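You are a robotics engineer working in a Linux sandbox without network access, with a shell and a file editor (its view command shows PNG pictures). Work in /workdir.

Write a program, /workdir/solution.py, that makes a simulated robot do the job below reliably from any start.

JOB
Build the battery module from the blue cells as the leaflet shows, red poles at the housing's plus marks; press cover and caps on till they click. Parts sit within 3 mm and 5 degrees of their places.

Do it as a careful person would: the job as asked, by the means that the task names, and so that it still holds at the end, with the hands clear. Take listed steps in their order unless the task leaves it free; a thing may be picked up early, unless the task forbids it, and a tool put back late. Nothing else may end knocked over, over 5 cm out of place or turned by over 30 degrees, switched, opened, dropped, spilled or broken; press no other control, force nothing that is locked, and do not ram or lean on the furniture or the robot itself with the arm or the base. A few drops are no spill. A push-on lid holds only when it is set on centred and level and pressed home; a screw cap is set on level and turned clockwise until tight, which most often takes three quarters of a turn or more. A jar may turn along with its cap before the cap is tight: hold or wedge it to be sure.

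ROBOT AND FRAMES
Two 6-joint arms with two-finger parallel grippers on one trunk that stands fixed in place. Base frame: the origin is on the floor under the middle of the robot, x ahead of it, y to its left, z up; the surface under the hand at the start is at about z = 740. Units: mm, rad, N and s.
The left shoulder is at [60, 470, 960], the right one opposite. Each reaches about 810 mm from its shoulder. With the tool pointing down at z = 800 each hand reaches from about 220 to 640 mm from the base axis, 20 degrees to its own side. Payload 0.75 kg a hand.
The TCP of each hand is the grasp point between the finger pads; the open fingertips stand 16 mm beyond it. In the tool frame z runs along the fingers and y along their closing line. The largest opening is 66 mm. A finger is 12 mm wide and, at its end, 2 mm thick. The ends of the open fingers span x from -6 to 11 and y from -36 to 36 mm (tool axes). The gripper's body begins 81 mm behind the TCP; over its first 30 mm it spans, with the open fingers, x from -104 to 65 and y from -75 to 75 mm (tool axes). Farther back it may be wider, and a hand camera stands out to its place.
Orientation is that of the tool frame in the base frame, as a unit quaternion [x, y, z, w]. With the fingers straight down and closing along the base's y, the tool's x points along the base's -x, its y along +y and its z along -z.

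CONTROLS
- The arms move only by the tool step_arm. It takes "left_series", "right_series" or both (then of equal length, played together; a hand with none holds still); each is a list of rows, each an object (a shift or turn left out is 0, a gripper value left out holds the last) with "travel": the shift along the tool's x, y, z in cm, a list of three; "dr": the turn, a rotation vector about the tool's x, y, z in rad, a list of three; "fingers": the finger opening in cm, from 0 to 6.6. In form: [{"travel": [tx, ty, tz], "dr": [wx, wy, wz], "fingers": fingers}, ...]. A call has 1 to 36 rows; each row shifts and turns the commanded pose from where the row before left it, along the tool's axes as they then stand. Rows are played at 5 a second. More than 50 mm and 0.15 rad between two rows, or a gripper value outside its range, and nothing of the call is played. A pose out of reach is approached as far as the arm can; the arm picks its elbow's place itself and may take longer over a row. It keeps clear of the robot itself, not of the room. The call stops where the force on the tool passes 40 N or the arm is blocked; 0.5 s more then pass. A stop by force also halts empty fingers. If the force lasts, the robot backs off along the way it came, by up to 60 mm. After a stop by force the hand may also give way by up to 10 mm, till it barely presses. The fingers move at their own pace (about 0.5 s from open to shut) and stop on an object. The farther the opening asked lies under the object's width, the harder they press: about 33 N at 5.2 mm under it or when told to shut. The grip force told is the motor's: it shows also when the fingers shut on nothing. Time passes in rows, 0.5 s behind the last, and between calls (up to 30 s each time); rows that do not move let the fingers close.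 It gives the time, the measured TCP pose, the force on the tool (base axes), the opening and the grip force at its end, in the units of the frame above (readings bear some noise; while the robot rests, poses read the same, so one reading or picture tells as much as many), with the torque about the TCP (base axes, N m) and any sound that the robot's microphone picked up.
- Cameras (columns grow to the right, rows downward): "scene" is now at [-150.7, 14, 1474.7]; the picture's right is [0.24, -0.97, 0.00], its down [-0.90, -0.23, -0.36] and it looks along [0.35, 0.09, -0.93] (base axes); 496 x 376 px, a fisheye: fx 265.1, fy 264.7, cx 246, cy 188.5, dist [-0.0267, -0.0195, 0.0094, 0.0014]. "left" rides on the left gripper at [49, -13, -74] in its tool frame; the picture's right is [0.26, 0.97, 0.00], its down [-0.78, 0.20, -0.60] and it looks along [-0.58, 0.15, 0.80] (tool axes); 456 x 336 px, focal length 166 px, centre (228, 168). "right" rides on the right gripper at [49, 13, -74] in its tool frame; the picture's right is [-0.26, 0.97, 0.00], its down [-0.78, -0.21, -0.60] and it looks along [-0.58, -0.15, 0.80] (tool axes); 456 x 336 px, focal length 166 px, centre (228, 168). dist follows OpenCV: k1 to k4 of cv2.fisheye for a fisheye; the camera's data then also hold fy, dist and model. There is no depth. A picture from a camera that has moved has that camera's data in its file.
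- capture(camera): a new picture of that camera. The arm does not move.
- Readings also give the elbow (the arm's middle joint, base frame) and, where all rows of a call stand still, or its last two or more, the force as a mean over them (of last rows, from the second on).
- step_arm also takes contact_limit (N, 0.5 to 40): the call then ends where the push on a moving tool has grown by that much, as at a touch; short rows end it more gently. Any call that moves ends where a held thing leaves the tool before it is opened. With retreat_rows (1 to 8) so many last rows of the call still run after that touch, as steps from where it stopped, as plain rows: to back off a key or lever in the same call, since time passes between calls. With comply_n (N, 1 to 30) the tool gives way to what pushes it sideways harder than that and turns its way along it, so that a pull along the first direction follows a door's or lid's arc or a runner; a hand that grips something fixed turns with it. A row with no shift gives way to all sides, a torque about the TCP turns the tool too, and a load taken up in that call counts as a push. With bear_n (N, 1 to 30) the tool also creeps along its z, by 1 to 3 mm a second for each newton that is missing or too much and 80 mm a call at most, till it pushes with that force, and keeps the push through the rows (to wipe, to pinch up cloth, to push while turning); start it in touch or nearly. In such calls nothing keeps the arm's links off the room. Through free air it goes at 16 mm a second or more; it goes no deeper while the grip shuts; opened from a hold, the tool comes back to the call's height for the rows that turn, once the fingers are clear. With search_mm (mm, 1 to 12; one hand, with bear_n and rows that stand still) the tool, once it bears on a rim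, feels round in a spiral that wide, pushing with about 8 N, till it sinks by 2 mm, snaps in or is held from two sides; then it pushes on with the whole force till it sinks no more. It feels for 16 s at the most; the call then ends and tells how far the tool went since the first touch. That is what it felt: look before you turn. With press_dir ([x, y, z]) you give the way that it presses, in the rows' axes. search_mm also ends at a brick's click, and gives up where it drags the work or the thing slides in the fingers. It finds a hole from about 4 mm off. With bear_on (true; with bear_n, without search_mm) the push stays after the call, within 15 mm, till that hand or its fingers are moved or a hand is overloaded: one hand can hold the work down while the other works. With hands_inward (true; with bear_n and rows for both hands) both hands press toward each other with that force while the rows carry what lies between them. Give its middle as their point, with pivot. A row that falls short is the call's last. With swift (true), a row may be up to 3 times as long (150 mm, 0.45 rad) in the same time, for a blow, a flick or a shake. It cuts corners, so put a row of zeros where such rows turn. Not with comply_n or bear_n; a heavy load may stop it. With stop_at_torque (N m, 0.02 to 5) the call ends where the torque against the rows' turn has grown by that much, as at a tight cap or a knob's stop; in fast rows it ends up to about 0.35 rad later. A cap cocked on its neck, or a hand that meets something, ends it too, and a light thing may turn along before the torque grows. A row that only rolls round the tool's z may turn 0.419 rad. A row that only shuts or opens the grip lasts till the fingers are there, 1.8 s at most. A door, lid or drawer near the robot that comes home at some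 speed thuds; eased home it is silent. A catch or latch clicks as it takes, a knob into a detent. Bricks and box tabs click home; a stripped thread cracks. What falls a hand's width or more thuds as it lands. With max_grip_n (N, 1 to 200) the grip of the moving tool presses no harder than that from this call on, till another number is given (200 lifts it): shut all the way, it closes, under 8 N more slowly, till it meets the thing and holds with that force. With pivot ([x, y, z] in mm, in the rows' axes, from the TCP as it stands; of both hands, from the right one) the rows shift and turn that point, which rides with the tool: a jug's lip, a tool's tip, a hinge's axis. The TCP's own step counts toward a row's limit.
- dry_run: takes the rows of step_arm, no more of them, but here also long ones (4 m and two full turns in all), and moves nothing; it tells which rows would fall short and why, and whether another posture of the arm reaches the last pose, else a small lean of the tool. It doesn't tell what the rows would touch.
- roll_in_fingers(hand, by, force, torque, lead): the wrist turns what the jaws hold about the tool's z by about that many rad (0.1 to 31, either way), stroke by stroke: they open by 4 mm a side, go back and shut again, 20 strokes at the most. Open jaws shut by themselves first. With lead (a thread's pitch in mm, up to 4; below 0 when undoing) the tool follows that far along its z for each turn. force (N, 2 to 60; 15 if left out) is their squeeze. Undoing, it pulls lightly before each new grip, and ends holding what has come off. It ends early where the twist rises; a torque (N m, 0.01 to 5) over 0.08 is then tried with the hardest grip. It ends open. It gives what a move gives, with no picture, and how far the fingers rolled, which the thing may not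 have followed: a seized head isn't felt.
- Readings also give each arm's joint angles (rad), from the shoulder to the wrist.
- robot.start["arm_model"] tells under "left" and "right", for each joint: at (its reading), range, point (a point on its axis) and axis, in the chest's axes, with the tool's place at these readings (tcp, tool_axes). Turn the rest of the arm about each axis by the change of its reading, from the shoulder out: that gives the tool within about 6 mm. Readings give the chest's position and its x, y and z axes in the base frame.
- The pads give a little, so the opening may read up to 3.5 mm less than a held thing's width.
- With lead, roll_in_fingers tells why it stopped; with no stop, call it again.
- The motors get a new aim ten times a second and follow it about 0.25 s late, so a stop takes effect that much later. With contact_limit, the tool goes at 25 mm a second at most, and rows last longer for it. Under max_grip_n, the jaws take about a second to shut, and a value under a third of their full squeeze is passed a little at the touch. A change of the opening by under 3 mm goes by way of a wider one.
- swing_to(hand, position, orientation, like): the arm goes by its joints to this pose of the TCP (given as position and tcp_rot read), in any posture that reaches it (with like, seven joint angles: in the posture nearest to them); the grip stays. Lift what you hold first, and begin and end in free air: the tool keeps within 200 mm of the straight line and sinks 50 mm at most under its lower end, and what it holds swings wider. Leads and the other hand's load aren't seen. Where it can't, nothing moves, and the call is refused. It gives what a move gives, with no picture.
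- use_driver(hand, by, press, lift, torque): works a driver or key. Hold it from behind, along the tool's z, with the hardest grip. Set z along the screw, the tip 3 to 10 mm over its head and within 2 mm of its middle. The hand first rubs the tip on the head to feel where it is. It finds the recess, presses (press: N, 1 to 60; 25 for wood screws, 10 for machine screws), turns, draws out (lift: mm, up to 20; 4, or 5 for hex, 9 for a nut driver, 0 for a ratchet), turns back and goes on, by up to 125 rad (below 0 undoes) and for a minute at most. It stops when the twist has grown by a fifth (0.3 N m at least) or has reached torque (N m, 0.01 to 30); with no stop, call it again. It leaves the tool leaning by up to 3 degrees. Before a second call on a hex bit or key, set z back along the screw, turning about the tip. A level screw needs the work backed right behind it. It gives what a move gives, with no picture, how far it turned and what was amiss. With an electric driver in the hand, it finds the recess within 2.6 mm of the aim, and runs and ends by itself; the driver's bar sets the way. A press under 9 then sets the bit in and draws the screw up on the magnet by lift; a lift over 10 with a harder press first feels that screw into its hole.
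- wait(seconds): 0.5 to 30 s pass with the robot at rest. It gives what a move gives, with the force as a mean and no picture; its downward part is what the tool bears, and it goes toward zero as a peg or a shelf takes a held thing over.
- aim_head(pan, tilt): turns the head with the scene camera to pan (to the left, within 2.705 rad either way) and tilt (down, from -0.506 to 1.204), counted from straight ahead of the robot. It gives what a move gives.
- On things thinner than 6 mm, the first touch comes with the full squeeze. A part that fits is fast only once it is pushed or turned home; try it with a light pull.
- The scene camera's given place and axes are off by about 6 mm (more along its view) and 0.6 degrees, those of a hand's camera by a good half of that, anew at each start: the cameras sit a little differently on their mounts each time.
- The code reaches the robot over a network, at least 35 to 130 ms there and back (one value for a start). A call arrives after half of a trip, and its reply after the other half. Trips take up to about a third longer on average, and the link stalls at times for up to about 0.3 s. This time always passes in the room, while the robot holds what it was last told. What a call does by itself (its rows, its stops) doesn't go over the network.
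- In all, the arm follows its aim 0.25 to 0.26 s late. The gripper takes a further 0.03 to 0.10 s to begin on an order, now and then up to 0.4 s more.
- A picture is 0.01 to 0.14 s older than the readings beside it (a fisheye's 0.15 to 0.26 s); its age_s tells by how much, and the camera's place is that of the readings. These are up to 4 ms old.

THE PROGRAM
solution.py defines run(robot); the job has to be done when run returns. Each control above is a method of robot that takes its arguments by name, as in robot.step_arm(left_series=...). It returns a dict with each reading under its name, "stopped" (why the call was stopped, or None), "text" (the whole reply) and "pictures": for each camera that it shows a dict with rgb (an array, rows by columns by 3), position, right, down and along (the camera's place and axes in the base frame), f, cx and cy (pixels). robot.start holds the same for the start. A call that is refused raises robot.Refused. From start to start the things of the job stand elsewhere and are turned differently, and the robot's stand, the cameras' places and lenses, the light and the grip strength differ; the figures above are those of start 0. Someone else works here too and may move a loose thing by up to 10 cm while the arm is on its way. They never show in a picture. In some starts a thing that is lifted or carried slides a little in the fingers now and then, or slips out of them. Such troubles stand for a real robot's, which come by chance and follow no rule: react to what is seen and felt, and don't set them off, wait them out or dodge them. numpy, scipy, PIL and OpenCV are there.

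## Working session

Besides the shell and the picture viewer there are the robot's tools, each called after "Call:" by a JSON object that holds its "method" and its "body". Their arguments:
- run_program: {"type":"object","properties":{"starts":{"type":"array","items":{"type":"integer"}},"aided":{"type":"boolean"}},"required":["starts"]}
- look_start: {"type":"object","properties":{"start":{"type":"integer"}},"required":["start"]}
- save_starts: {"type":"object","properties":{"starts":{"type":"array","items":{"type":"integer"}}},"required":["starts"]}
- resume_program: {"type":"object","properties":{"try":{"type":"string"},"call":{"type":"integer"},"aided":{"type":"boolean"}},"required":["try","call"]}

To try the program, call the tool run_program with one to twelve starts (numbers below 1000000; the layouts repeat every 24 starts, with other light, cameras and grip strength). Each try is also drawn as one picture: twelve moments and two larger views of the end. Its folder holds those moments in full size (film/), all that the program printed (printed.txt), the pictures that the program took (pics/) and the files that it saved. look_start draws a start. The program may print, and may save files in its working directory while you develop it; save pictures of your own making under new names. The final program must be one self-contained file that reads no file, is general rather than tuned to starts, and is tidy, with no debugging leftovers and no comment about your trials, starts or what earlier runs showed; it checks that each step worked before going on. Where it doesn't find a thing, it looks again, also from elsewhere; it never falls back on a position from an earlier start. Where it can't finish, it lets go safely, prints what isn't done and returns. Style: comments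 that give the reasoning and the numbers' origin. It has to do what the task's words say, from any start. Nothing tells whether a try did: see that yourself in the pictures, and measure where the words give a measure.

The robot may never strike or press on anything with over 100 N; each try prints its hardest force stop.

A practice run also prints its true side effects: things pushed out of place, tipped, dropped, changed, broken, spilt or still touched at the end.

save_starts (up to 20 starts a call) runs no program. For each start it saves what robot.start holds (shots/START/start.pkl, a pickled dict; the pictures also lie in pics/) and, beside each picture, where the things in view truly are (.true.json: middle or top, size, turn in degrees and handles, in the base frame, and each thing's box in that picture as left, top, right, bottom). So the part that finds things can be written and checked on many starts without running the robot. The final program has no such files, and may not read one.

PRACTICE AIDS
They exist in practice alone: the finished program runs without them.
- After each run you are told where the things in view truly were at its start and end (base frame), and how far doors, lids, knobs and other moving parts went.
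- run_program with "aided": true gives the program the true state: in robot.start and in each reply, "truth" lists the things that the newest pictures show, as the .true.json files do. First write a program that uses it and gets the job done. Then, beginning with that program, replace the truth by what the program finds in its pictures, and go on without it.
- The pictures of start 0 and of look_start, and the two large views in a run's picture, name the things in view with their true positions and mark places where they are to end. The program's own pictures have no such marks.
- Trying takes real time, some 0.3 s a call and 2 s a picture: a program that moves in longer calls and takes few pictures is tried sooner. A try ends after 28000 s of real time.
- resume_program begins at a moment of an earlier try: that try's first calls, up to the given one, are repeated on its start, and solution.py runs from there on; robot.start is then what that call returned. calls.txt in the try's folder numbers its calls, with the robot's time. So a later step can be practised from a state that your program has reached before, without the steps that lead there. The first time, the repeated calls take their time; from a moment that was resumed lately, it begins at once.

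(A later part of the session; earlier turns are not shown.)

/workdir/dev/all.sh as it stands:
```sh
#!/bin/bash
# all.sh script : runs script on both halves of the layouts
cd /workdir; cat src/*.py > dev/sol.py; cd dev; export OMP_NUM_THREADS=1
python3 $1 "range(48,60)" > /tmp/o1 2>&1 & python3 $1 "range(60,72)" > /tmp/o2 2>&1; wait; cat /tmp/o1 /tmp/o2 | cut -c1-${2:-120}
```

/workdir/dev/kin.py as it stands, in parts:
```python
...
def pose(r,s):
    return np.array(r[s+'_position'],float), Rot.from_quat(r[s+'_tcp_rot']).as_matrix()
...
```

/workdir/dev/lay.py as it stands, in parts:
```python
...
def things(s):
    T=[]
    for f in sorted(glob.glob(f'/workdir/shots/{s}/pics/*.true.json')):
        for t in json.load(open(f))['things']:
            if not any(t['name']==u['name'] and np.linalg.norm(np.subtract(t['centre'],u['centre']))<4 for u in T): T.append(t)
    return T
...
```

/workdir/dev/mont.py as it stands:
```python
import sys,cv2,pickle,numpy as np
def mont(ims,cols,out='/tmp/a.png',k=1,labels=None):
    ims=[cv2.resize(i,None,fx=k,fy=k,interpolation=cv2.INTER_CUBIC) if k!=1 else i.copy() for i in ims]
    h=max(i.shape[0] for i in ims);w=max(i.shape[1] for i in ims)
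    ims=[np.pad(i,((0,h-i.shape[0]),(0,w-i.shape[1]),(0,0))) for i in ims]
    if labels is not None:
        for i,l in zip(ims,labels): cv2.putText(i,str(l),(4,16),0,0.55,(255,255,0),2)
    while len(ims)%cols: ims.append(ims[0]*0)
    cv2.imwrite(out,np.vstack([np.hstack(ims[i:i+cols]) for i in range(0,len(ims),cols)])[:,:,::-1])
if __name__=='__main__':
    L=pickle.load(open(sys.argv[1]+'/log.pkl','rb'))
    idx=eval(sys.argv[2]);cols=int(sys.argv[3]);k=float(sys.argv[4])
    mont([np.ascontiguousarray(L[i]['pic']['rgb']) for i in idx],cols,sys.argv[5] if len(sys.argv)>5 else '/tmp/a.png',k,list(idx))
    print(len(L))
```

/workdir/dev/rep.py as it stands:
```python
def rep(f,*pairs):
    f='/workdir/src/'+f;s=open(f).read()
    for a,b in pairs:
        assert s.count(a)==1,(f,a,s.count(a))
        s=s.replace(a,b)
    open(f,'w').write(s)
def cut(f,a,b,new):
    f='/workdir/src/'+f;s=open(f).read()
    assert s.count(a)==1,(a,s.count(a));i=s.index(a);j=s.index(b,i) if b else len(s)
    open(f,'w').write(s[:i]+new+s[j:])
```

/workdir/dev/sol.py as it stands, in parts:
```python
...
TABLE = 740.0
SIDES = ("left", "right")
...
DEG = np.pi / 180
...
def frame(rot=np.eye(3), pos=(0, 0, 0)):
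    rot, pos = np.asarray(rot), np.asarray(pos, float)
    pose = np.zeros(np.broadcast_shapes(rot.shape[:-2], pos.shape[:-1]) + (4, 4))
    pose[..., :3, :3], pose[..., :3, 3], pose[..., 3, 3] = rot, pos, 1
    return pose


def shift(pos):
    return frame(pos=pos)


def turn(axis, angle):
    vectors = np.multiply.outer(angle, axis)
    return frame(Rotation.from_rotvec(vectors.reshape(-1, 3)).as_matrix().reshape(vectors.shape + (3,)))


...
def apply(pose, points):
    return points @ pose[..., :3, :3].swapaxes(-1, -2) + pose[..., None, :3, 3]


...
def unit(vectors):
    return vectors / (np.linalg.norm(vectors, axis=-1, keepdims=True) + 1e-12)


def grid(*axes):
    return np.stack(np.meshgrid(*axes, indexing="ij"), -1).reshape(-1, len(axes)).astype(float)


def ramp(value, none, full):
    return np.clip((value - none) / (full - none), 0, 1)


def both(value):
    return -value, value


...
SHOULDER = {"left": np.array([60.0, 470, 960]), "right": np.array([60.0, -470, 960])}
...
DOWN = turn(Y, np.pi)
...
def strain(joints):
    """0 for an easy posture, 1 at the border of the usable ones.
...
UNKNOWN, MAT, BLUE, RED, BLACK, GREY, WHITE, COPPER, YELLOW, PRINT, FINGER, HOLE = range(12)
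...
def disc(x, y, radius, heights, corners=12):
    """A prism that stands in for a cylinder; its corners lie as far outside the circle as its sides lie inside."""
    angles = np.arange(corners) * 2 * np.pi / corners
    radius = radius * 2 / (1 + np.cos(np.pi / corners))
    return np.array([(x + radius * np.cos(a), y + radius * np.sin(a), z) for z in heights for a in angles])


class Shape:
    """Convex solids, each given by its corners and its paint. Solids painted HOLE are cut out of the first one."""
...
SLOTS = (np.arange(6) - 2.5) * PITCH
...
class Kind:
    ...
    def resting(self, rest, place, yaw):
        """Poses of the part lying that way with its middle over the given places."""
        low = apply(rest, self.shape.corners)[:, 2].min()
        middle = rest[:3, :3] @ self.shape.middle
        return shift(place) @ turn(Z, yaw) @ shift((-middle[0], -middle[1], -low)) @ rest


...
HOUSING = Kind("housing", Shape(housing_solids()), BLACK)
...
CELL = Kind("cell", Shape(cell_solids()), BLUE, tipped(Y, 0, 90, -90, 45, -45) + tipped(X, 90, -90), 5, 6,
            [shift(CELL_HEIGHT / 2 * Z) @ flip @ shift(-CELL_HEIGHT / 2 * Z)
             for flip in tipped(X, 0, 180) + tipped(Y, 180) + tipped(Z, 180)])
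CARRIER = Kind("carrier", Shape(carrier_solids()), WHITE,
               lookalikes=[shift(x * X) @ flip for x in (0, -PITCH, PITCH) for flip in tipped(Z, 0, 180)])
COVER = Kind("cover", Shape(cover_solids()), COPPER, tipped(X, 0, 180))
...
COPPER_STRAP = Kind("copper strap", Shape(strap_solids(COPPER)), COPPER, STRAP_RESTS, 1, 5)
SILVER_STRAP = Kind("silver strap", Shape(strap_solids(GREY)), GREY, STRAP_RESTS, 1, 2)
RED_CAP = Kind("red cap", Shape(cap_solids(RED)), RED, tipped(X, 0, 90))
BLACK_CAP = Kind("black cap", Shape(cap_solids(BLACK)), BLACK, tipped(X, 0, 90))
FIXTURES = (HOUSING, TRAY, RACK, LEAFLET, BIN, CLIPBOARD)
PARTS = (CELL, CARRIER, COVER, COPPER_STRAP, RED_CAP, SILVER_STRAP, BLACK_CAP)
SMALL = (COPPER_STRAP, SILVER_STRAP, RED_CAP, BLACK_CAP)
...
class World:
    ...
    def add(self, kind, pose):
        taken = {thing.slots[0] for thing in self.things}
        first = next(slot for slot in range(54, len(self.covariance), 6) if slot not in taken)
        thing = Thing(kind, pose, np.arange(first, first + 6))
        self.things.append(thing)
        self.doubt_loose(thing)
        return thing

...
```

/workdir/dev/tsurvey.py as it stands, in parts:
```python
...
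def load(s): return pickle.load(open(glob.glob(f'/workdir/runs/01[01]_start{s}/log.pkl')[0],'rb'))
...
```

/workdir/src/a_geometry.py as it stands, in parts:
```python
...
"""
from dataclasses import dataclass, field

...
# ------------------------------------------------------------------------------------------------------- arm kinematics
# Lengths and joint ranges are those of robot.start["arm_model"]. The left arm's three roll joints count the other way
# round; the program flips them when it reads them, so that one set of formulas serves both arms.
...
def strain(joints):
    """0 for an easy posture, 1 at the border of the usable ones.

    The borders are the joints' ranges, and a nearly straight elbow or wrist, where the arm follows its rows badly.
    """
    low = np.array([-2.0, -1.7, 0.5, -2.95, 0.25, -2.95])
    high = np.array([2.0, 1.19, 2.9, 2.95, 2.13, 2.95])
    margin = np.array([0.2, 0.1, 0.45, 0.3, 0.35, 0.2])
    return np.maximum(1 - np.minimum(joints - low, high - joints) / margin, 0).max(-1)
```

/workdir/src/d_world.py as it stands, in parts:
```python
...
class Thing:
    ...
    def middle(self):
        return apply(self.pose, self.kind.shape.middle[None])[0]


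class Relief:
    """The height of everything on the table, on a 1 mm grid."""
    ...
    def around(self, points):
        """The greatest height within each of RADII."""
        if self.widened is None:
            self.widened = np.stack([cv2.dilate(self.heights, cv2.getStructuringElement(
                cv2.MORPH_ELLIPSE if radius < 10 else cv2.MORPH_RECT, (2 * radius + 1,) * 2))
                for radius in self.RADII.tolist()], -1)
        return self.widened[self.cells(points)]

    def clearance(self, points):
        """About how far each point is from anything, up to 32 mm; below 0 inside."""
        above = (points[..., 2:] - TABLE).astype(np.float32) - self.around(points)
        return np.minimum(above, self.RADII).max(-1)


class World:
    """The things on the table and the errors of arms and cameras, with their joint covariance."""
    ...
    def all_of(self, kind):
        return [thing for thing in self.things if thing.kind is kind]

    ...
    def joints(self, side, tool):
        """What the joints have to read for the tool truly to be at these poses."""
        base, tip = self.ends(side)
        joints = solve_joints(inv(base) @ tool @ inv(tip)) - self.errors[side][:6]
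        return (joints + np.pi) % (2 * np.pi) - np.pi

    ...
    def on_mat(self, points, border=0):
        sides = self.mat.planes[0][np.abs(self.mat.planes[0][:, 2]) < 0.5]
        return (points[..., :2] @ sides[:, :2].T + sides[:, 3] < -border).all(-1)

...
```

```bash
cd /workdir; cat > src/e_plans.py <<'E'


# ------------------------------------------------------------------------------------------------------------- planning

TIP = np.array([3.5, 0, 16.3])      # midway between the fingertips, in the tool's axes
HOVER = 45.0                        # a grasp is looked at from this far above, and a part is lifted as far
HOPELESS = 100.0                    # costs from here on mean that it can't be done
STOP_COST = 3.0                     # what putting a part down on the way is worth avoiding

BODY = np.vstack([grid(both(17), np.linspace(-75, 75, 7), (-70, -95)),          # the bar that the fingers slide on
                  grid((45, 62), both(25), (-70, -90)),                         # the two cameras
                  grid((-45, -72, -95, -118), both(22), (-92, -137)),
                  disc(0, 0, 36, (-135, -170, -200, -235), 6)])                 # the wrist


def hand_points(*gaps):
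    """Points on the outside of the hand with the fingers at these gaps; the fingers taper toward their tips."""
    back, across, outer, sign, gap = grid((0, 4, 8, 13, 19, 26, 34, 44, 56, 70), (-1, 0, 1), (0, 1), both(1), gaps).T
    thickness = np.where(outer, np.minimum(2.5 + 0.44 * back, 24), 0.1 * back)
    fingers = np.c_[TIP[0] + across * np.minimum(5.5 + 0.38 * back, 29), sign * (gap / 2 + thickness), TIP[2] - back]
    return np.vstack([fingers, BODY]).astype(np.float32)


@dataclass(eq=False)
class Grasp:
    pose: np.ndarray            # of the tool, in the part's axes
    width: float
    opening: float
    cost: float


def pinches(tips, yaws, leans, width, opening, cost=0.0):
    """Grasps with the fingertips at given points of the part; the hand leans about the closing line.

    A leaning fingertip dips one corner, so it is set higher by as much.
    """
    return [Grasp(shift(np.add(tip, 5 * np.sin(lean * DEG) * Z)) @ turn(Z, yaw * DEG) @ turn(Y, sign * lean * DEG)
                  @ DOWN @ shift(-TIP), width, opening, cost + (lean / 40) ** 2 + (tip[0] / 50) ** 2)
            for tip in tips for yaw in yaws for lean in leans for sign in set(both(np.sign(lean)))]


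LEANS = (0, 12, 22, 30, 38, 45)
STRAP_GRASPS = (pinches([(0, 0, 1.5)], (0, 180), LEANS + (55,), 12.8, 22)
                + pinches([(0, 0, 3.5)], (90, 270), LEANS + (55,), 8.6, 15, 0.7))
CAP_GRASPS = pinches([(0, 0, 6)], range(0, 360, 20), LEANS[::2] + (50,), 15.5, 26)
GRASPS = {CELL: (pinches([(0, 0, 71)], (0, 180), LEANS + (55, 70), 56, 66)
                 + pinches([(0, 0, 71)], (90, 270), LEANS + (55,), 25, 36, 0.5)),
          CARRIER: pinches(grid((-60, -30, 0, 30, 60), [0], [0.8]), (0, 180), LEANS[:4], 58.4, 66),
          COVER: pinches(grid((-50, -25, 0, 25, 50), [0], [4]), (0, 180), LEANS[:5], 58.2, 66),
          COPPER_STRAP: STRAP_GRASPS, SILVER_STRAP: STRAP_GRASPS, RED_CAP: CAP_GRASPS, BLACK_CAP: CAP_GRASPS}


def effort(world, relief, side, grasp, poses, lift=HOVER):
    """The cost of holding a part by a grasp at each of these poses, with room to rise straight up from there."""
    tools = poses @ grasp.pose
    hard = np.maximum(strain(world.joints(side, tools)), strain(world.joints(side, shift(lift * Z) @ tools)))
    hard += 10 * ramp(np.abs(tools[:, 2, 1]), 0.4, 1)       # one finger much above the other can't pass the part
    points = hand_points(grasp.width, grasp.opening)
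    far = np.linalg.norm(points - TIP * (1, 1, 1), axis=1).clip(min=grasp.opening / 2) - grasp.opening / 2
    need, want = 0.04 * far, 5 + 0.15 * far                 # the hand's place is known best at the fingertips
    tight = np.ones((len(poses), len(points)), np.float32)
    tight[hard < 1.3] = ramp(relief.clearance(apply(tools[hard < 1.3].astype(np.float32), points)), want, 2 * need - want) * 2
    worst = np.maximum(hard, tight.max(1))
    return 2 * hard ** 2 + 2 * tight.max(1) ** 4 + 10 * (tight ** 2).mean(1) + HOPELESS * worst * (worst >= 1)


def free_places(world, relief, kind, count):
    """Random poses in which a part could be put down on the mat with 12 mm to spare all round."""
    rests = kind.rests[:3 if kind is CELL else 1]
    housing = world.all_of(HOUSING)[0].middle
    places = world.rng.uniform((200, housing[1] - 450, TABLE), (650, housing[1] + 450, TABLE), (count, 3))
    poses = np.concatenate([kind.resting(rest, part, world.rng.uniform(0, 2 * np.pi, len(part))) for rest, part
                            in zip(rests, np.split(places, [count * 2 // 3, count * 5 // 6][:len(rests) - 1]))])
    spots = apply(poses, kind.shape.spots[::6])
    return poses[(world.on_mat(spots, 12) & (relief.around(spots)[..., 3] == 0)).all(1)]


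def plan(world, parts, goals, lift):
    """The cheapest way to bring one of the parts to one of the goals, with up to three stops on the mat.

    Returns its cost and its first leg: the part, the arm, the grasp and the stop (None if it goes straight home).
    """
    holds = [(side, grasp) for side in SIDES for grasp in GRASPS[parts[0].kind]]

    def table(relief, poses, rise=HOVER):
        return np.array([effort(world, relief, side, grasp, poses, rise) + grasp.cost / 2 for side, grasp in holds])

    picks = []
    for part in parts:
        relief = world.relief(part)
        spots = apply(part.pose, part.kind.shape.spots)
        buried = np.mean(relief.height(spots) > spots[:, 2].max() + 1)
        picks.append(table(relief, part.pose[None])[:, 0] + 30 * buried)
    relief = world.relief(*[part for part in parts if np.linalg.norm(part.pose[:3, 3] - goals[0, :3, 3]) < 25])
    onward, via = table(relief, goals, lift).min(1), [None] * len(holds)
    for count, enough in ((1500, STOP_COST + 3), (6000, HOPELESS)):
        if (picks + onward).min() < enough:
            break
        stops = free_places(world, relief, parts[0].kind, count)
        at_stop = table(relief, stops)
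        for _ in range(3):
            through = at_stop + (at_stop + onward[:, None]).min(0) + STOP_COST
            for hold in np.flatnonzero(through.min(1, initial=np.inf) < onward):
                onward[hold], via[hold] = through[hold].min(), stops[through[hold].argmin()]
    costs = picks + onward
    index, hold = np.unravel_index(costs.argmin(), costs.shape)
    return costs.min(), parts[index], *holds[hold], via[hold]


def route(world, side, start, end, points):
    """Joint angles from one posture to another. Both ends are raised until the points on the tool pass freely."""
    relief = world.relief()

    def raised(joints):
        """The tool straight above, leaning outward as far as the arm's reach demands."""
        tool = world.tool(side, joints)
        axis = unit(np.cross(tool[:3, 3] - SHOULDER[side], Z))
        postures = [joints]
        for height in (40, 80, 130, 190):
            options = world.joints(side, shift(tool[:3, 3] + height * Z) @ turn(axis, np.arange(0, 50, 4) * DEG)
                                   @ frame(tool[:3, :3]))
            usable = (strain(options) < 0.9) & (np.abs(options - postures[-1]).max(1) < 1.2)
            if usable.any():
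                postures.append(options[usable.argmax()])
        return postures

    def through(postures):
        return np.vstack([postures[0]] + [np.linspace(a, b, int(np.abs(b - a).max() / 0.04) + 2)[1:]
                                          for a, b in zip(postures, postures[1:])])

    def cost(path):
        room = relief.clearance(apply(world.tool(side, path).astype(np.float32), points)).min(1)
        return 0.02 * len(path) + (ramp(room, 30, 0) ** 2).sum() + 20 * (room < 0).sum()

    up, down = raised(start), raised(end)
    return min((through(up[:a + 1] + down[b::-1]) for a in range(len(up)) for b in range(len(down))), key=cost)
E
cat > dev/tplan.py <<'E'
from tsurvey import *
KN={k.name:k for k in FIXTURES+PARTS}
def world(s):
    D=pickle.load(open(f'/tmp/w{s}.pkl','rb'));w=World();w.errors=D[-1];w.mat=Shape([(D[-2],MAT)])
    for n,p in D[:-3]: w.add(KN[n],p)
    return w
def steps(H):
    S=[(CELL,[shift((SLOTS[k],0,4))@turn(Z,np.pi*(k%2))],112) for k in (0,2,4,1,3,5)]+[(CARRIER,[shift((0,0,94))],25)]
    two=lambda x,y:[shift((x,y,98.7))@turn(Z,a) for a in(0,np.pi)]
    S+=[(COPPER_STRAP,two(x,y),25) for x,y in((-60,16),(0,16),(60,16),(-30,-16),(30,-16))]+[(SILVER_STRAP,two(x,-16),25) for x in(-90,90)]
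    S+=[(COVER,two(0,0),25)]+[(k,[shift((x,-16,101))@turn(Z,a*DEG) for a in range(0,360,20)],25) for k,x in((RED_CAP,-105),(BLACK_CAP,105))]
    return [(k,H@np.array(g),l) for k,g,l in S]
if __name__=='__main__':
  for s in eval(sys.argv[1]):
    w=world(s);H=w.all_of(HOUSING)[0].pose;t0=time.time();o=[]
    for kind,goals,lift in steps(H):
        parts=[t for t in w.all_of(kind) if not t.built_in];txt=''
        if not parts: o.append('none');continue
        for leg in range(5):
            c,part,side,g,via=plan(w,parts,goals,lift)
            if leg==0: c0=c;p0=part.middle
            txt+=side[0]+('%d'%round(np.degrees(np.arccos(-g.pose[2,2]))) if via is None else '')+("x" if abs(g.pose[0,1])>.9 and 'cap' not in kind.name else '')
            if via is None or c>=HOPELESS: break
            part.pose=via;parts=[part]
        part.pose=goals[0];part.built_in=True
        o.append(f'{txt}' + (f':{c0:.0f}' if c0>12 else '')+(f'!!{kind.name}{p0.round()}' if c0>=HOPELESS else ''))
    print(s,H[:2,3].round(),'%.0fs'%(time.time()-t0),' '.join(o),flush=True)
E
cd dev; ./all.sh tsurvey.py | grep -v gauge; ./all.sh tplan.py 260
```

```text
    EXTRA black cap [788. 322. 750.] q-0.43 
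    MISS black pole cap [399.0, -89.0, 750.0]
    MISS copper strap [359.0, -111.0, 745.0]
48 [435. 106.] 39s l12 l0 l12 l0 l12 lxl12 r30 l12 l12 r30 l0 r30 l55x lx:144!!silver strap[580.  61. 745.] r30 l38:104!!red cap[523. 120. 750.] l:291!!black cap[788. 322. 750.]
49 [487.  53.] 13s l0:106!!cell[535. 358. 797.] l22 l30 l12 l12:106!!cell[649. 305. 790.] l:115!!cell[431. 534. 753.] r22 l22 r45 r30 r45 l38x:167!!copper strap[572.  91. 745.] l12 lxr12 r30 l0 r22
50 [487. -45.] 8s r55 l38 lr12 l:110!!cell[396. 259. 796.] lxr12 r:430!!cell[644. 332. 754.] r12 r30 r12 r12 r45x rxr12 l38 r45 r12 r38 r22
51 [488. 150.] 8s l12 l0 l12 l0 l0 l12 rl0 l12 l30 l30 rxl12 rxl12 l22 lx:187!!silver strap[586.  78. 745.] l38 l22 l22
52 [431.   4.] 5s r70 l22 l30 l0 lr12 l:109!!cell[576. 420. 791.] r0 l12 r22 r12 r12 r12 l12 l38 r12 r38 r22
53 [486. -43.] 18s lr45 l38 r0 l22:109!!cell[571. 300. 797.] lr12 lr12 r12 r30 r22 r12 r22 r12 r22 lxr12 r12 r38:235!!red cap[610. -44. 750.] r38
54 [490.  45.] 8s l0:106!!cell[336. 207. 790.] l22 l30 l12 l:110!!cell[507. 209. 796.] l:221!!cell[289. 388. 752.] l0:310!!carrier[600. -59. 756.] l12 r45 r30 r38 r30 l12 r12 r30 l38 r22
/workdir/dev/tplan.py:22: RuntimeWarning: invalid value encountered in arccos
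  txt+=side[0]+('%d'%round(np.degrees(np.arccos(-g.pose[2,2]))) if via is None else '')+("x" if abs(g.pose[0,1])>.9 and 'cap' not in kind.name else '')
Traceback (most recent call last):
  File "/workdir/dev/tplan.py", line 22, in <module>
    txt+=side[0]+('%d'%round(np.degrees(np.arccos(-g.pose[2,2]))) if via is None else '')+("x" if abs(g.pose[0,1])>.9 and 'cap' not in kind.name else '')
                       ~~~~~^^^^^^^^^^^^^^^^^^^^^^^^^^^^^^^^^^^^^
ValueError: cannot convert float NaN to integer
60 [489. -50.] 8s r45 l38 lr12 l:110!!cell[419. 293. 796.] lr12 lr0 r12 r30 r22 r12 r30 r45x l12 r12 r22 l22 lr0
61 [484.  -0.] 18s r55 l30 l38 l12 l:110!!cell[312. 248. 790.] l:118!!cell[537. 147. 783.] r30 l22 r30 r22 l12 r22 r38 r12 r30 l22:156!!red cap[575.  43. 750.] r22
62 [441.   3.] 8s r55 l22 l30 l12 lr12 lr0 r22 l12 r22 r12 l38x r55x:152!!copper strap[ 693. -305.  745.] l12 r12 r12 l38 r0
63 [440. 106.] 9s l12 l0 l12 l0 l0 l:119!!cell[249. 414. 752.] r30 l12 l12 r30 r38 l45:174!!copper strap[544.  48. 745.] l12 l12 r30 l22 l22
64 [445.  52.] 26s l12 l0 l22 l0 l12 l:112!!cell[478. 208. 782.] r22 l12 r30 r12 r30 r55x:108!!copper strap[554. -41. 745.] rxl12 lx:110!!silver strap[562. 113. 745.] r22 l22:147!!red cap[523.   9. 750.] r0
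65 [497. -52.] 10s lr38 l38 lr12 l22:108!!cell[546. 254. 797.] lr12 r:427!!cell[657. 348. 754.] r12 r30 r22 r12 r22 r12 r30 l:232!!silver strap[614. -42. 745.] r12 r22 r0
66 [482. -44.] 13s lr38 l38 lr12 l22:108!!cell[655. 307. 790.] lr12 l:116!!cell[294. 276. 753.] r12 l22 r22 r12 r45x r55x:162!!copper strap[609. -30. 745.] l12 r12 r12 r38 lr0
67 [492. -54.] 10s lr45 l38 lr12 l38:107!!cell[545. 251. 797.] lr12 lr0 r12 r30 r22 r12 rxr22 r22x:219!!copper strap[579. -81. 745.] l12 r12 r12 l22 r22
68 [443. 105.] 8s l12 l0 l12 l0 l0 r:335!!cell[594. 303. 754.] r22 l12 l12 r30 r45 r45x l12 l38:215!!silver strap[542.  50. 745.] r30 l22 l22
69 [495. 158.] 10s l12 l0 l12 l0 l0 l12 rl0 l12 l12 rxl12 rxl12 rxl12 rxl12 l22:157!!silver strap[589. 113. 745.] rl0 l22 l22
70 [486. -51.] 5s r45 l38 lr12 l38:111!!cell[469. 111. 793.] lr12 lr12 r22 r30 r22 r12 r22 r38 r30 r12 r12 l22 r0
71 [487.  44.] 11s l0 l22 l30 ll12 l22:108!!cell[638. 293. 790.] lx:117!!cell[759. 302. 790.] l22 rxl12 r38 r30 l:191!!copper strap[603.  -9. 745.] none l12 r22 r30 rl0 r22
```

```bash
cd /workdir/dev; cat > /tmp/e.py <<'E'
from rep import *
cut('e_plans.py','@dataclass(eq=False)\nclass Grasp','def route(','''@dataclass(eq=False)
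class Grasps:
    """Grasps of one width. Rough ones hold a part well enough to move it on the mat, but not to build it in."""
    poses: np.ndarray           # of the tool, in the part's axes
    costs: np.ndarray
    width: float
    opening: float
    rough: bool = False

    def only(self, chosen):
        return replace(self, poses=self.poses[chosen], costs=self.costs[chosen])


def pinches(tips, yaws, leans, width, opening, cost=0.0, rolls=(0,), rough=False):
    """Grasps with the fingertips at given points of the part, the hand leaning about the closing line.

    A leaning or rolled hand dips one corner of its fingertips, so it is set higher by as much.
    """
    index, yaw, lean, roll = grid(range(len(tips)), yaws, np.union1d(leans, np.negative(leans)), rolls).T
    tips = np.array(tips, float)[index.astype(int)]
    tips[:, 2] += 5 * np.abs(np.sin(lean * DEG)) + width / 2 * np.abs(np.sin(roll * DEG))
    poses = shift(tips) @ turn(Z, yaw * DEG) @ turn(X, roll * DEG) @ turn(Y, lean * DEG) @ DOWN @ shift(-TIP)
    return Grasps(poses, cost + (lean / 40) ** 2 + (tips[:, 0] / 50) ** 2 + (roll / 12) ** 2, width, opening, rough)


LEANS = (0, 12, 22, 30, 38, 45, 55, 65)
STRAP_GRASPS = [pinches([(0, 0, 1.5)], (0, 180), LEANS, 12.8, 22),
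                pinches([(0, 0, 3.5)], (90, 270), LEANS, 8.6, 15, 0.7),
                pinches([(0, 0, 3.5)], range(0, 360, 15), LEANS, 14, 21, 3, (-20, -10, 0, 10, 20), True)]
CAP_GRASPS = [pinches([(0, 0, 6)], range(0, 360, 20), LEANS[::2], 15.5, 26),
              pinches([(0, 0, 9)], range(0, 360, 10), LEANS, 15.5, 24, 3, (-20, -10, 0, 10, 20), True)]
SKEW = np.add.outer((0, 180), (-14, -7, 0, 7, 14)).ravel()
GRASPS = {CELL: [pinches([(0, 0, 71)], (0, 180), LEANS + (75,), 56, 66),
                 pinches([(0, 0, 71)], (90, 270), LEANS, 25, 36, 0.5),
                 pinches(grid([0], [0], (25, 45, 65)), SKEW, range(0, 180, 10), 57, 66, 3, (-14, -7, 0, 7, 14), True)],
          CARRIER: [pinches(grid((-60, -30, 0, 30, 60), [0], [0.8]), (0, 180), LEANS[:4], 58.4, 66),
                    pinches(grid(range(-90, 91, 15), [0], [0.8]), SKEW, LEANS[:6], 59, 66, 3, rough=True)],
          COVER: [pinches(grid((-50, -25, 0, 25, 50), [0], [4]), (0, 180), LEANS[:5], 58.2, 66),
                  pinches(grid(range(-60, 61, 15), [0], [4]), SKEW, LEANS[:6], 59, 66, 3, (-7, 0, 7), True)],
          COPPER_STRAP: STRAP_GRASPS, SILVER_STRAP: STRAP_GRASPS, RED_CAP: CAP_GRASPS, BLACK_CAP: CAP_GRASPS}


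def effort(world, relief, side, grasps, poses, lift=HOVER):
    """The cost of holding a part by each grasp (rows) at each pose (columns), with room to rise from there."""
    tools = (poses @ grasps.poses[:, None]).reshape(-1, 4, 4)
    hard = np.maximum(strain(world.joints(side, tools)), strain(world.joints(side, shift(lift * Z) @ tools)))
    hard += 10 * ramp(np.abs(tools[:, 2, 1]), 0.4, 1)       # one finger much above the other can't pass the part
    points = hand_points(grasps.width, grasps.opening)
    behind = TIP[2] - points[:, 2]
    need, want = 0.05 * behind - 1.5, 5 + 0.15 * behind     # the hand's place is known best at the fingertips
    worst, mean = np.ones((2, len(tools)))
    reached = np.flatnonzero(hard < 1.3)
    for batch in np.array_split(reached, len(reached) // 1000 + 1):
        room = relief.clearance(apply(tools[batch].astype(np.float32), points))
        tight = 2 * ramp(room, want, 2 * need - want)
        worst[batch], mean[batch] = tight.max(1), (tight ** 2).mean(1)
    beyond = np.maximum(hard, worst)
    costs = 2 * hard ** 2 + 4 * worst ** 4 + 10 * mean + HOPELESS * beyond * (beyond >= 1)
    return costs.reshape(len(grasps.poses), len(poses)) + grasps.costs[:, None] / 2


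def free_places(world, relief, kind, count):
    """Random poses in which a part could be put down on the mat with 8 mm to spare all round."""
    rests = kind.rests[:3 if kind is CELL else 1]
    housing = world.all_of(HOUSING)[0].middle
    places = world.rng.uniform((200, housing[1] - 450, TABLE), (650, housing[1] + 450, TABLE), (count, 3))
    poses = np.concatenate([kind.resting(rest, part, world.rng.uniform(0, 2 * np.pi, len(part))) for rest, part
                            in zip(rests, np.split(places, [count // 2, count * 3 // 4][:len(rests) - 1]))])
    spots = apply(poses, kind.shape.spots[::6])
    return poses[(world.on_mat(spots, 12) & (relief.around(spots)[..., 3] == 0)).all(1)]


@dataclass
class Leg:
    """One pick and one place; without a stop the part goes to its place in the module."""
    cost: float
    part: Thing
    side: str
    grasp: Grasps
    stop: np.ndarray = None


def plan(world, parts, goals, lift, later=None):
    """The first leg of the cheapest way to bring one of the parts to one of the goals, with stops on the mat.

    With later, the relief as it will be when the part's turn comes, the leg only takes it to a better place to wait.
    """
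    holds = [(side, grasps) for side in SIDES for grasps in GRASPS[parts[0].kind]]

    def table(relief, poses, rise=HOVER):
        return np.vstack([effort(world, relief, side, grasps, poses, rise) for side, grasps in holds])

    picks = []
    for part in parts:
        relief = world.relief(part)
        spots = apply(part.pose, part.kind.shape.spots)
        picks.append(table(relief, part.pose[None])[:, 0] + 30 * np.mean(relief.height(spots) > spots[:, 2].max() + 1))
    # Of the many rough grasps only the few that suit the pick best are followed up.
    picks, first, kept = np.array(picks), 0, []
    for index, (side, grasps) in enumerate(holds):
        best = np.argsort(picks[:, first:first + len(grasps.poses)].min(0))[:8 if grasps.rough else None]
        holds[index], kept, first = (side, grasps.only(best)), kept + list(first + best), first + len(grasps.poses)
    picks, rows = picks[:, kept], [(side, grasps.only([k])) for side, grasps in holds for k in range(len(grasps.poses))]
    relief = world.relief(*[part for part in parts if np.linalg.norm(part.pose[:3, 3] - goals[0, :3, 3]) < 25])
    home = table(relief, goals, lift).min(1) + [HOPELESS * grasp.rough for _, grasp in rows]
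    onward, via = home + (10 * HOPELESS if later else 0), [None] * len(rows)
    for count, enough in ((1500, STOP_COST + 4), (6000, HOPELESS)):
        if (picks + onward).min() < enough:
            break
        stops = free_places(world, later or relief, parts[0].kind, count)
        at_stop = table(later or relief, stops)
        for _ in range(3):
            through = at_stop + (at_stop + np.minimum(home, onward)[:, None]).min(0) + STOP_COST
            for row in np.flatnonzero(through.min(1, initial=np.inf) < onward):
                onward[row], via[row] = through[row].min(), stops[through[row].argmin()]
    costs = picks + onward
    index, row = np.unravel_index(costs.argmin(), costs.shape)
    return Leg(costs.min(), parts[index], *rows[row], via[row])


''')
rep('a_geometry.py',("import dataclass, field","import dataclass, field, replace"))
E
PYTHONPATH=. python3 /tmp/e.py; cat > tplan.py <<'E'
from tsurvey import *
KN={k.name:k for k in FIXTURES+PARTS}
def world(s):
    D=pickle.load(open(f'/tmp/w{s}.pkl','rb'));w=World();w.errors=D[-1];w.mat=Shape([(D[-2],MAT)])
    for n,p in D[:-3]: w.add(KN[n],p)
    return w
def steps(H):
    S=[(CELL,[shift((SLOTS[k],0,4))@turn(Z,np.pi*(k%2))],112) for k in (0,2,4,1,3,5)]+[(CARRIER,[shift((0,0,94))],25)]
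    two=lambda x,y:[shift((x,y,98.7))@turn(Z,a) for a in(0,np.pi)]
    S+=[(COPPER_STRAP,two(x,y),25) for x,y in((-60,16),(0,16),(60,16),(-30,-16),(30,-16))]+[(SILVER_STRAP,two(x,-16),25) for x in(-90,90)]
    S+=[(COVER,two(0,0),25)]+[(k,[shift((x,-16,101))@turn(Z,a*DEG) for a in range(0,360,20)],25) for k,x in((RED_CAP,-105),(BLACK_CAP,105))]
    return [(k,H@np.array(g),l) for k,g,l in S]
def tag(l):
    g=l.grasp.poses[0]
    return l.side[0]+('%d'%round(np.degrees(np.arccos(np.clip(-g[2,2],-1,1)))) if l.stop is None else '')+('~' if l.grasp.rough else "x" if abs(g[0,1])>.9 and 'cap' not in l.part.kind.name else '')
if __name__=='__main__':
  for s in eval(sys.argv[1]):
    w=world(s);H=w.all_of(HOUSING)[0].pose;t0=time.time();o=[];S=steps(H)
    module=[Thing(k,g[0],None) for k,g,l in S]
    for part in sorted([t for t in w.things if t.kind in PARTS and t.kind is not CELL],key=lambda t:t.kind in SMALL):
        later=Relief([t for t in w.things if t is not part and t.kind is not CELL and (t.kind is not CARRIER)]+module)
        c=min(effort(w,later,side,g,part.pose[None]).min() for side in SIDES for g in GRASPS[part.kind])
        if c>9:
            k,goals,lift=[x for x in S if x[0] is part.kind][0]
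            l=plan(w,[part],goals,lift,Relief([t for t in w.things if t is not part]+module))
            o.append(f'[{k.name}{part.middle[:2].round()} {c:.0f} {tag(l)}:{l.cost:.0f}'+('!!]' if l.cost>=HOPELESS else ']'))
            if l.cost<HOPELESS: part.pose=l.stop
    for kind,goals,lift in S:
        parts=[t for t in w.all_of(kind) if not t.built_in];txt=''
        if not parts: o.append('none');continue
        for leg in range(5):
            l=plan(w,parts,goals,lift);part=l.part
            if leg==0: c0=l.cost;p0=part.middle
            txt+=tag(l)
            if l.stop is None or l.cost>=HOPELESS: break
            part.pose=l.stop;parts=[part]
        part.pose=goals[0];part.built_in=True
        o.append(f'{txt}' + (f':{c0:.0f}' if c0>15 else '')+(f'!!{kind.name}{p0.round()}' if c0>=HOPELESS else ''))
    print(s,H[:2,3].round(),'%.0fs'%(time.time()-t0),' '.join(o),flush=True)
E
./all.sh tplan.py 330
```

```text
48 [435. 106.] 36s [black cap[788. 322.] 181 l:231!!] l12 l0 l12 l0 l12 lxl12 r30 l12 l0 l12 r38 r30 l30x l~l12 r30 l38 l:231!!black cap[788. 322. 750.]
49 [487.  53.] 7s [copper strap[572.  91.] 116 l~:9] l0 l22 l30 l12 l22 ll38 r30 l12 l22 r30 r38 r45 l12 lxr12 r30 l0 r22
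50 [487. -45.] 6s r55 l38 lr12 l38 lxr12 l~lr0:19 r12 r30 r12 r12 r22 r12x l38 r22x r12 r38 r22
51 [488. 150.] 8s [silver strap[586.  78.] 136 l~:8] l12 l0 l12 l0 l0 l12 rl~l0 l12 l30 l30 rxl12 rxl12 l12 l22 l38 l22 l22
52 [431.   4.] 6s l0 l22 l30 l0 l22 lr0 r0 l12 r22 r12 r12 r12 l12 r22x r12 r38 r22
53 [486. -43.] 8s [red cap[610. -44.] 119 r:7] rr45 l38 lr12 l30 l45 lr12 r12 r30 r22 r12 r22 r12 l22x r12 r12 l22 r38
54 [490.  45.] 6s l0 l22 l30 l12 ll22 ll38 r~r30 l12 r45 r30 r38 r30 l12 r12 r38 l38 r22
55 [449.   3.] 6s l0 l22 l45x l12 lr12 l~lr0:19 rr0 r30 r22 r12 r22 r12 r30 l45 r22 l0 r0
56 [485.  45.] 6s l0 l22 l30 l0 ll22 lxl45 l12 l12x r45 r30 r38 r30 l45x r12 r38 l0 l38
57 [487. -51.] 16s [copper strap[607. -16.] 151 r~:116!!] lr38 l38 lr22 l38 lr12 lxr0 r12 r30 r22 r30 r22x l~:159!!copper strap[607. -16. 745.] l22 r12 r12 l22 lr0
58 [531.   4.] 12s l12x:164!!cell[445. 505. 790.] l45x lr30 l30 lr45 l~:177!!cell[682. 198. 752.] rr30 l30 r45x r30 r55x r22 rxl12 r12 r~r38 l22 lr22
59 [488. -46.] 12s [copper strap[575.  18.] 118 l~:130!!] rr45 l38 lr12 l30 l45 lxr12 r12 r30 r22 r12 r~r22 l~:130!!copper strap[575.  18. 745.] r45x r12 r12 l22 r22
60 [489. -50.] 9s r45 l38 lr12 l30 l45 lr0 r22 r30 r22 r12 r30 r38x l12 r22 r22 l22 lr0
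61 [484.  -0.] 28s [red cap[575.  43.] 149 l~:121!!] r65 l30 l38 l12 lr22 ll45 r30 l22 r30 r22 l12 r22 r38 r12 r30 r:154!!red cap[575.  43. 750.] r22
62 [441.   3.] 6s r55 l22 l30 l12 l22 l38 r22 l12 r22 r12 l12x r~r12 l12 r12 r12 l38 r0
63 [440. 106.] 7s l12 l0 l12 l0 l0 l~l12 r30 l12 l12 r30 r38 l~l12 l12 l12 r30 l22 r22
64 [445.  52.] 9s l12 l0 l22 l0 l12 ll22 r30 l12 r30 r12 r30 r55x l12 r12 r22 r~l0 r0
65 [497. -52.] 7s [silver strap[614. -42.] 119 r~:9] lr38 l38 lr12 l30 r45 l~lr0:18 r12 r30 r22 r12 r12 r0 l12 r12 r12 r22 r0
66 [482. -44.] 11s [copper strap[609. -30.] 137 r~:13] lr38 l38 lr12 l30 lxr12 l~r12 r12 l30 r22 r12 l22 r12x l12 r12 r12 r38 lr0
67 [492. -54.] 7s [copper strap[579. -81.] 150 r:8] lr38 l38 lr12 l38 l45 lr0 r12 r30 r22 r12 r22 r22x l12 r12 r12 l22 r22
68 [443. 105.] 7s l12 l0 l12 l0 l0 l~l30:17 r30 l12 l12 r30 r38 r45x l12 l~l12 r30 l22 l22
69 [495. 158.] 9s [silver strap[589. 113.] 133 l:6] l12 l0 l12 l0 l0 l12 l~:129!!carrier[ 383. -229.  750.] l12 l12 rxl12 rxl12 rxl12 l12 r45x rl0 l0 l22
70 [486. -51.] 6s r45 l38 lr12 l38 lr12 lr12 r22 r30 r22 r12 r22 r30 r30 r12 r12 l22 r0
71 [487.  44.] 15s [copper strap[603.  -9.] 151 rx:135!!] l0 l22 l30 l22 ll22 lxl45 l22 rxl12 r38 r30 r~:158!!copper strap[603.  -9. 745.] none l12 r22 r30 rl0 r22
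```

```bash
cd /workdir/dev; cat > t6.py <<'E'
from tplan import *
def why(w,relief,side,g,pose,lift=45):
    tools=pose@g.poses;c=effort(w,relief,side,g,pose[None],lift)[:,0];k=c.argmin();t=tools[k]
    q=w.joints(side,t);P=hand_points(g.width,g.opening);room=relief.clearance(apply(t,P));need=0.05*(TIP[2]-P[:,2])-1.5;j=(room-need).argmin()
    return f'{side[0]} c{c[k]:.0f} strain {strain(q):.2f}/{strain(w.joints(side,shift(lift*Z)@t)):.2f} q{q.round(2)} z{t[:3,2].round(2)} y{t[:3,1].round(2)} worst {P[j].round()} room {room[j]:.1f} at {apply(t,P[j][None])[0].round()}'
for s,c in ((57,(607,-16)),(59,(575,18)),(61,(575,43)),(71,(603,-9)),(58,(682,198))):
    w=world(s);part=min([t for t in w.things if t.kind in PARTS],key=lambda t:np.linalg.norm(t.middle[:2]-c));R=w.relief(part)
    lf=w.all_of(LEAFLET)[0];print(s,part.kind.name,part.middle.round(),'H',w.things[0].middle.round(),'leaflet-local',apply(inv(lf.pose),part.middle[None]).round(),[ (t.kind.name,t.middle.round()) for t in w.things if t is not part and t.kind in PARTS and np.linalg.norm(t.middle-part.middle)<110])
    for side in SIDES: print('   ',why(w,R,side,GRASPS[part.kind][-1],part.pose))
w=world(58);S=steps(w.things[0].pose)
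for k in range(6):
    R=Relief(w.things[:6]+[Thing(CELL,S[j][1][0],None) for j in range(k)])
    print(k,min([why(w,R,side,g,S[k][1][0],112) for side in SIDES for g in GRASPS[CELL][:2]],key=lambda x:float(x.split()[1][1:])))
E
OMP_NUM_THREADS=1 python3 t6.py
```

```text
57 copper strap [607. -16. 745.] H [487. -51. 790.] leaflet-local [[ -94. -176.    3.]] [('cell', array([591.,  59., 790.]))]
    l c151 strain 1.31/0.54 q[-0.75  1.22  0.68  0.13  0.49 -0.7 ] z[ 0.52 -0.42 -0.74] y[ 0.25  0.91 -0.34] worst [ 62.  25. -90.] room -54.8 at [510.  52. 785.]
    r c109 strain 1.01/0.30 q[ 0.59  1.19  0.78  0.68  0.52 -0.89] z[ 0.35  0.61 -0.71] y[-0.86  0.5   0.  ] worst [ 62.  25. -90.] room 4.0 at [ 527. -104.  781.]
59 copper strap [575.  18. 745.] H [488. -46. 790.] leaflet-local [[-198. -170.    2.]] []
    l c118 strain 0.94/0.00 q[-0.54  1.18  0.92 -1.3   0.71  2.2 ] z[ 0.17 -0.83 -0.54] y[ 0.94 -0.03  0.34] worst [  19.  -33. -200.] room 8.0 at [511. 206. 843.]
    r c122 strain 0.84/0.18 q[ 0.64  1.17  0.83  0.85  0.55 -1.68] z[ 0.26  0.7  -0.66] y[-0.94  0.03 -0.34] worst [-23.  34. -40.] room 0.0 at [522.  -1. 793.]
61 red cap [575.  43. 750.] H [483.  -0. 790.] leaflet-local [[  -7. -201.    8.]] []
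    l c115 strain 0.60/0.63 q[-0.74  1.15  0.68  0.12  0.9   0.8 ] z[ 0.34 -0.2  -0.92] y[0.94 0.01 0.34] worst [ 62. -25. -70.] room 1.9 at [526. 118. 812.]
    r c150 strain 1.30/1.17 q[ 0.83  1.17  0.92 -0.81  0.14  0.82] z[ 0.62  0.53 -0.57] y[-0.65  0.76 -0.  ] worst [ 26.  34. -28.] room -35.0 at [515.  37. 760.]
71 copper strap [603.  -9. 745.] H [487.  44. 789.] leaflet-local [[ -50. -165.    2.]] [('silver strap', array([ 590., -115.,  745.]))]
    l c136 strain 1.17/1.07 q[-0.69  1.18  0.92 -0.9   0.19  1.11] z[ 0.54 -0.61 -0.57] y[0.75 0.66 0.  ] worst [  39.    0. -200.] room 3.7 at [472. 139. 843.]
    r c131 strain 1.14/0.57 q[ 0.73  1.2   0.67 -0.2   0.64  0.5 ] z[ 0.55  0.28 -0.79] y[-0.45  0.89  0.  ] worst [ 45.  25. -70.] room 0.0 at [515. -25. 789.]
58 cell [682. 198. 752.] H [531.   4. 790.] leaflet-local [[-284. -116.   11.]] []
    l c6 strain 0.28/0.29 q[-0.44  1.1   0.82 -0.01  0.78  2.46] z[ 0.37 -0.17 -0.91] y[ 0.17 -0.96  0.24] worst [ -2. -36.  16.] room 2.0 at [651. 227. 742.]
    r c314 strain 2.80/2.30 q[ 0.83  1.37  0.2   0.02  1.58 -2.43] z[-0. -0. -1.] y[ 0.17 -0.99  0.  ] worst [ 17. -75. -70.] room 7.7 at [663. 271. 839.]
0 l c163 strain 0.44/1.45 q[-0.75  0.99  0.75  0.14  1.23  2.32] z[ 0.21  0.   -0.98] y[ 0.01 -1.   -0.  ] worst [ -2. -15.  16.] room -19.4 at [525.  94. 821.]
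1 l c1 strain 0.00/0.11 q[-0.96  0.95  1.01  0.85  0.84  1.67] z[ 0.71  0.01 -0.71] y[ 0.01 -1.   -0.  ] worst [-15. -35. -18.] room 8.0 at [493.  54. 835.]
2 r c1 strain 0.14/0.62 q[0.58 0.96 0.89 0.52 1.05 2.01] z[-0.    0.5  -0.87] y[1.   0.01 0.  ] worst [-15. -31. -18.] room 8.0 at [500. -74. 843.]
3 l c5 strain 0.00/0.13 q[-0.55  0.92  1.03 -0.72  0.92 -1.8 ] z[ 0.01 -0.62 -0.79] y[-1.   -0.01 -0.  ] worst [-12.  31. -10.] room 0.0 at [500.  77. 835.]
4 r c5 strain 0.00/0.23 q[0.56 0.98 0.97 0.87 0.91 1.74] z[-0.01  0.71 -0.71] y[1.   0.01 0.  ] worst [-12. -31. -10.] room 0.0 at [501. -41. 832.]
5 l c161 strain 1.42/0.66 q[-0.64  1.23  0.66 -1.28  0.85 -1.54] z[ 0.01 -0.91 -0.42] y[-1.   -0.01 -0.  ] worst [-118.  -22.  -92.] room -83.1 at [552.  79. 761.]
```

```bash
cd /workdir/dev; python3 - <<'E'
import pickle
d=pickle.load(open('../shots/0/start.pkl','rb'));print([j['range'] for j in d['arm_model']['right']['joints']] if 'joints' in d['arm_model']['right'] else d['arm_model']['right'])
from rep import *
rep('a_geometry.py',("2.0, 1.19, 2.9","2.0, 1.235, 2.9"),("0.2, 0.1, 0.45","0.2, 0.12, 0.45"))
rep('e_plans.py',("need, want = 0.05 * behind - 1.5,","need, want = np.minimum(0.05 * behind - 1.5, 3.5),"),
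("14, 21, 3, (-20, -10, 0, 10, 20), True)]","14, 21, 3, ROLLS, True)]"),("15.5, 24, 3, (-20, -10, 0, 10, 20), True)]","15.5, 24, 3, ROLLS, True)]"),
("pinches([(0, 0, 9)], range(0, 360, 10)","pinches([(0, 0, 7)], range(0, 360, 10)"),
("STRAP_GRASPS = [","ROLLS = (-27, -20, -10, 0, 10, 20, 27)\nSTRAP_GRASPS = ["),
("pinches([(0, 0, 71)], (0, 180), LEANS + (75,), 56, 66),","pinches([(0, 0, 71)], (0, 180), LEANS + (75,), 56, 66),\n                 pinches([(-5, 0, 79), (5, 0, 79)], (0, 180), LEANS, 56, 66, 1.5),"))
E
./all.sh tplan.py 330 | grep -E '!!|:[0-9][0-9]|Err'
```

```text
{'at': [1.07914, 0.43965, 0.0, 0.96656, 0.00157, 1.75964, 1.07303], 'range': [[-3.05433, 3.05433], [-1.81514, 1.22173], [0.0, 0.0], [0.03491, 3.10669], [-3.05433, 3.05433], [-1.8326, 2.19911], [-3.05433, 3.05433]], 'point': [[60.0, -470.0, -48.1], [60.0, -470.0, 0.0], [60.0, -470.0, 0.0], [145.7, -309.9, 246.1], [238.8, -136.0, 278.9], [285.4, -49.0, 295.3], [284.1, -51.2, 190.6]], 'axis': [[0.0, 0.0, 1.0], [-0.8816, 0.472, 0.0], [0.0, 0.0, 0.0], [-0.8816, 0.472, 0.0], [0.4656, 0.8697, 0.1639], [-0.8817, 0.4718, 0.0015], [-0.0128, -0.0207, -0.9997]], 'slides': [False, False, False, False, False, False, False], 'tcp': [282.9, -53.2, 95.6], 'tool_axes': [[-0.9999, -0.0056, 0.0121], [-0.0058, 0.9998, -0.0206], [-0.012, -0.0207, -0.9997]]}
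48 [435. 106.] 31s [black cap[788. 322.] 151 l~:160!!] l12 l0 l12 l0 l12 lxl12 r30 l12 l0 l12 r38 r30 l30x l38 r30 l55 l~:160!!black cap[788. 322. 750.]
50 [487. -45.] 7s r55 l38 lr12 l38 lxr12 l~lr12:17 r12 r30 r12 r12 r22 r12x l38 r22x r12 r38 r22
55 [449.   3.] 8s l12 l22 l45x l12 lr12 l~lr12:18 rr0 r30 r22 r12 r22 r12 r30 l45 r22 l0 r0
57 [487. -51.] 11s [copper strap[607. -16.] 151 r~:13] l22 l38 lr12 l38 lr12 lxr12 r12 r30 r22 r12 r30 r12x l22 r12 r12 l22 lr0
58 [531.   4.] 11s l22 l45x lr30 l30 lr45 l~rr22:23 rr30 l30 r45x r30 r55x r22 rxl12 r12 r~r38 l22 lr22
59 [488. -46.] 14s [copper strap[575.  18.] 117 l~:129!!] l22 l38 lr12 l30 l45 lxr12 r12 r30 r22 r12 r~r22 l~:128!!copper strap[575.  18. 745.] r45x r0 r12 l22 r22
61 [484.  -0.] 26s [red cap[575.  43.] 134 l~:118!!] l12 l30 r38 l22 l30 lr12 r30 l22 r30 r22 l12 r22 r38 r12 r30 l~:144!!red cap[575.  43. 750.] r22
65 [497. -52.] 8s l22 l38 r55x l30 r38 l~lr12:16 r12 r30 r22 r12 r22 r12 r30 r~r12 r12 r22 r0
68 [443. 105.] 7s l12 l0 l12 l0 l0 l~l30:16 r30 l12 l12 r30 r38 r45x l12 l~l12 r30 l22 l22
69 [495. 158.] 10s [silver strap[589. 113.] 115 l:6] l12 l0 l12 l0 l0 l12 l~l12:16 l12 l12 rxl12 rxl12 rxl12 l12 r45x rl0 l22 l22
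71 [487.  44.] 16s [copper strap[603.  -9.] 150 r~:123!!] l12 l22 l30 l22 ll22 lxr22 l22 rxl12 r38 r30 r~:141!!copper strap[603.  -9. 745.] none l12 r22 r30 rl0 r22
```

```bash
cd /workdir/dev; python3 - <<'E'
from rep import *
rep('a_geometry.py',("2.0, 1.235, 2.9","2.0, 1.21, 2.9"),("0.2, 0.12, 0.45","0.2, 0.1, 0.45"))
rep('e_plans.py',("(-70, -95))","(-78, -100))"),("grid((45, 62), both(25), (-70, -90))","grid((45, 63), both(24), (-79, -100))"))
E
cat ../src/*.py > sol.py; cat > t6.py <<'E'
from tplan import *
for s,c in ((57,(607,-16)),(59,(575,18)),(61,(575,43)),(71,(603,-9))):
    w=world(s);part=min([t for t in w.things if t.kind in PARTS],key=lambda t:np.linalg.norm(t.middle[:2]-c));R=w.relief(part);print(s,part.kind.name,np.degrees(np.arctan2(part.pose[1,0],part.pose[0,0])).round())
    Rs=Rotation.random(400000,random_state=0).as_matrix();Rs=Rs[Rs[:,2,2]<-.15]
    for side in SIDES:
      T=frame(Rs,[*part.middle[:2],748])@shift(-TIP);st=np.maximum(strain(w.joints(side,T)),strain(w.joints(side,shift(20*Z)@T)));T=T[st<1][:8000];o=[]
      for gap in (0,20):
        P=hand_points(gap);P=P[P[:,2]<-10];room=R.clearance(apply(T.astype(np.float32),P.astype(np.float32))).min(1)
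        for lim in (.2,.45,1):
            m=np.where(abs(T[:,2,1])<lim,room,-99);k=m.argmax();o.append(f'{m[k]:.0f}({(m>=2).sum()}) z{T[k,:3,2].round(2)}' if lim==.45 else f'{m[k]:.0f}({(m>=2).sum()})')
      print('  ',side,len(T),o)
E
OMP_NUM_THREADS=1 python3 t6.py
```

```text
57 copper strap -75.0
   left 4797 ['-17(0)', '-6(0) z[ 0.55 -0.39 -0.74]', '-6(0)', '-17(0)', '-17(0) z[ 0.66 -0.35 -0.67]', '-17(0)']
   right 8000 ['8(47)', '8(179) z[ 0.34  0.63 -0.7 ]', '8(420)', '8(47)', '8(179) z[ 0.34  0.63 -0.7 ]', '8(419)']
59 copper strap -92.0
   left 8000 ['2(0)', '4(19) z[ 0.15 -0.83 -0.53]', '7(63)', '-1(0)', '4(11) z[ 0.14 -0.68 -0.72]', '7(37)']
   right 8000 ['2(7)', '4(46) z[ 0.34  0.57 -0.75]', '4(104)', '2(3)', '4(14) z[ 0.22  0.74 -0.64]', '4(43)']
61 red cap 161.0
   left 8000 ['3(8)', '4(15) z[ 0.39 -0.07 -0.92]', '4(15)', '3(8)', '3(14) z[ 0.33 -0.12 -0.93]', '3(14)']
   right 1610 ['0(0)', '0(0) z[ 0.6   0.49 -0.64]', '0(0)', '0(0)', '0(0) z[ 0.58  0.5  -0.64]', '0(0)']
71 copper strap -63.0
   left 3141 ['2(2)', '2(4) z[ 0.61 -0.45 -0.65]', '2(19)', '2(2)', '2(4) z[ 0.61 -0.45 -0.65]', '2(18)']
   right 8000 ['2(5)', '4(17) z[ 0.28  0.6  -0.75]', '4(62)', '2(5)', '4(17) z[ 0.28  0.6  -0.75]', '4(60)']
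```

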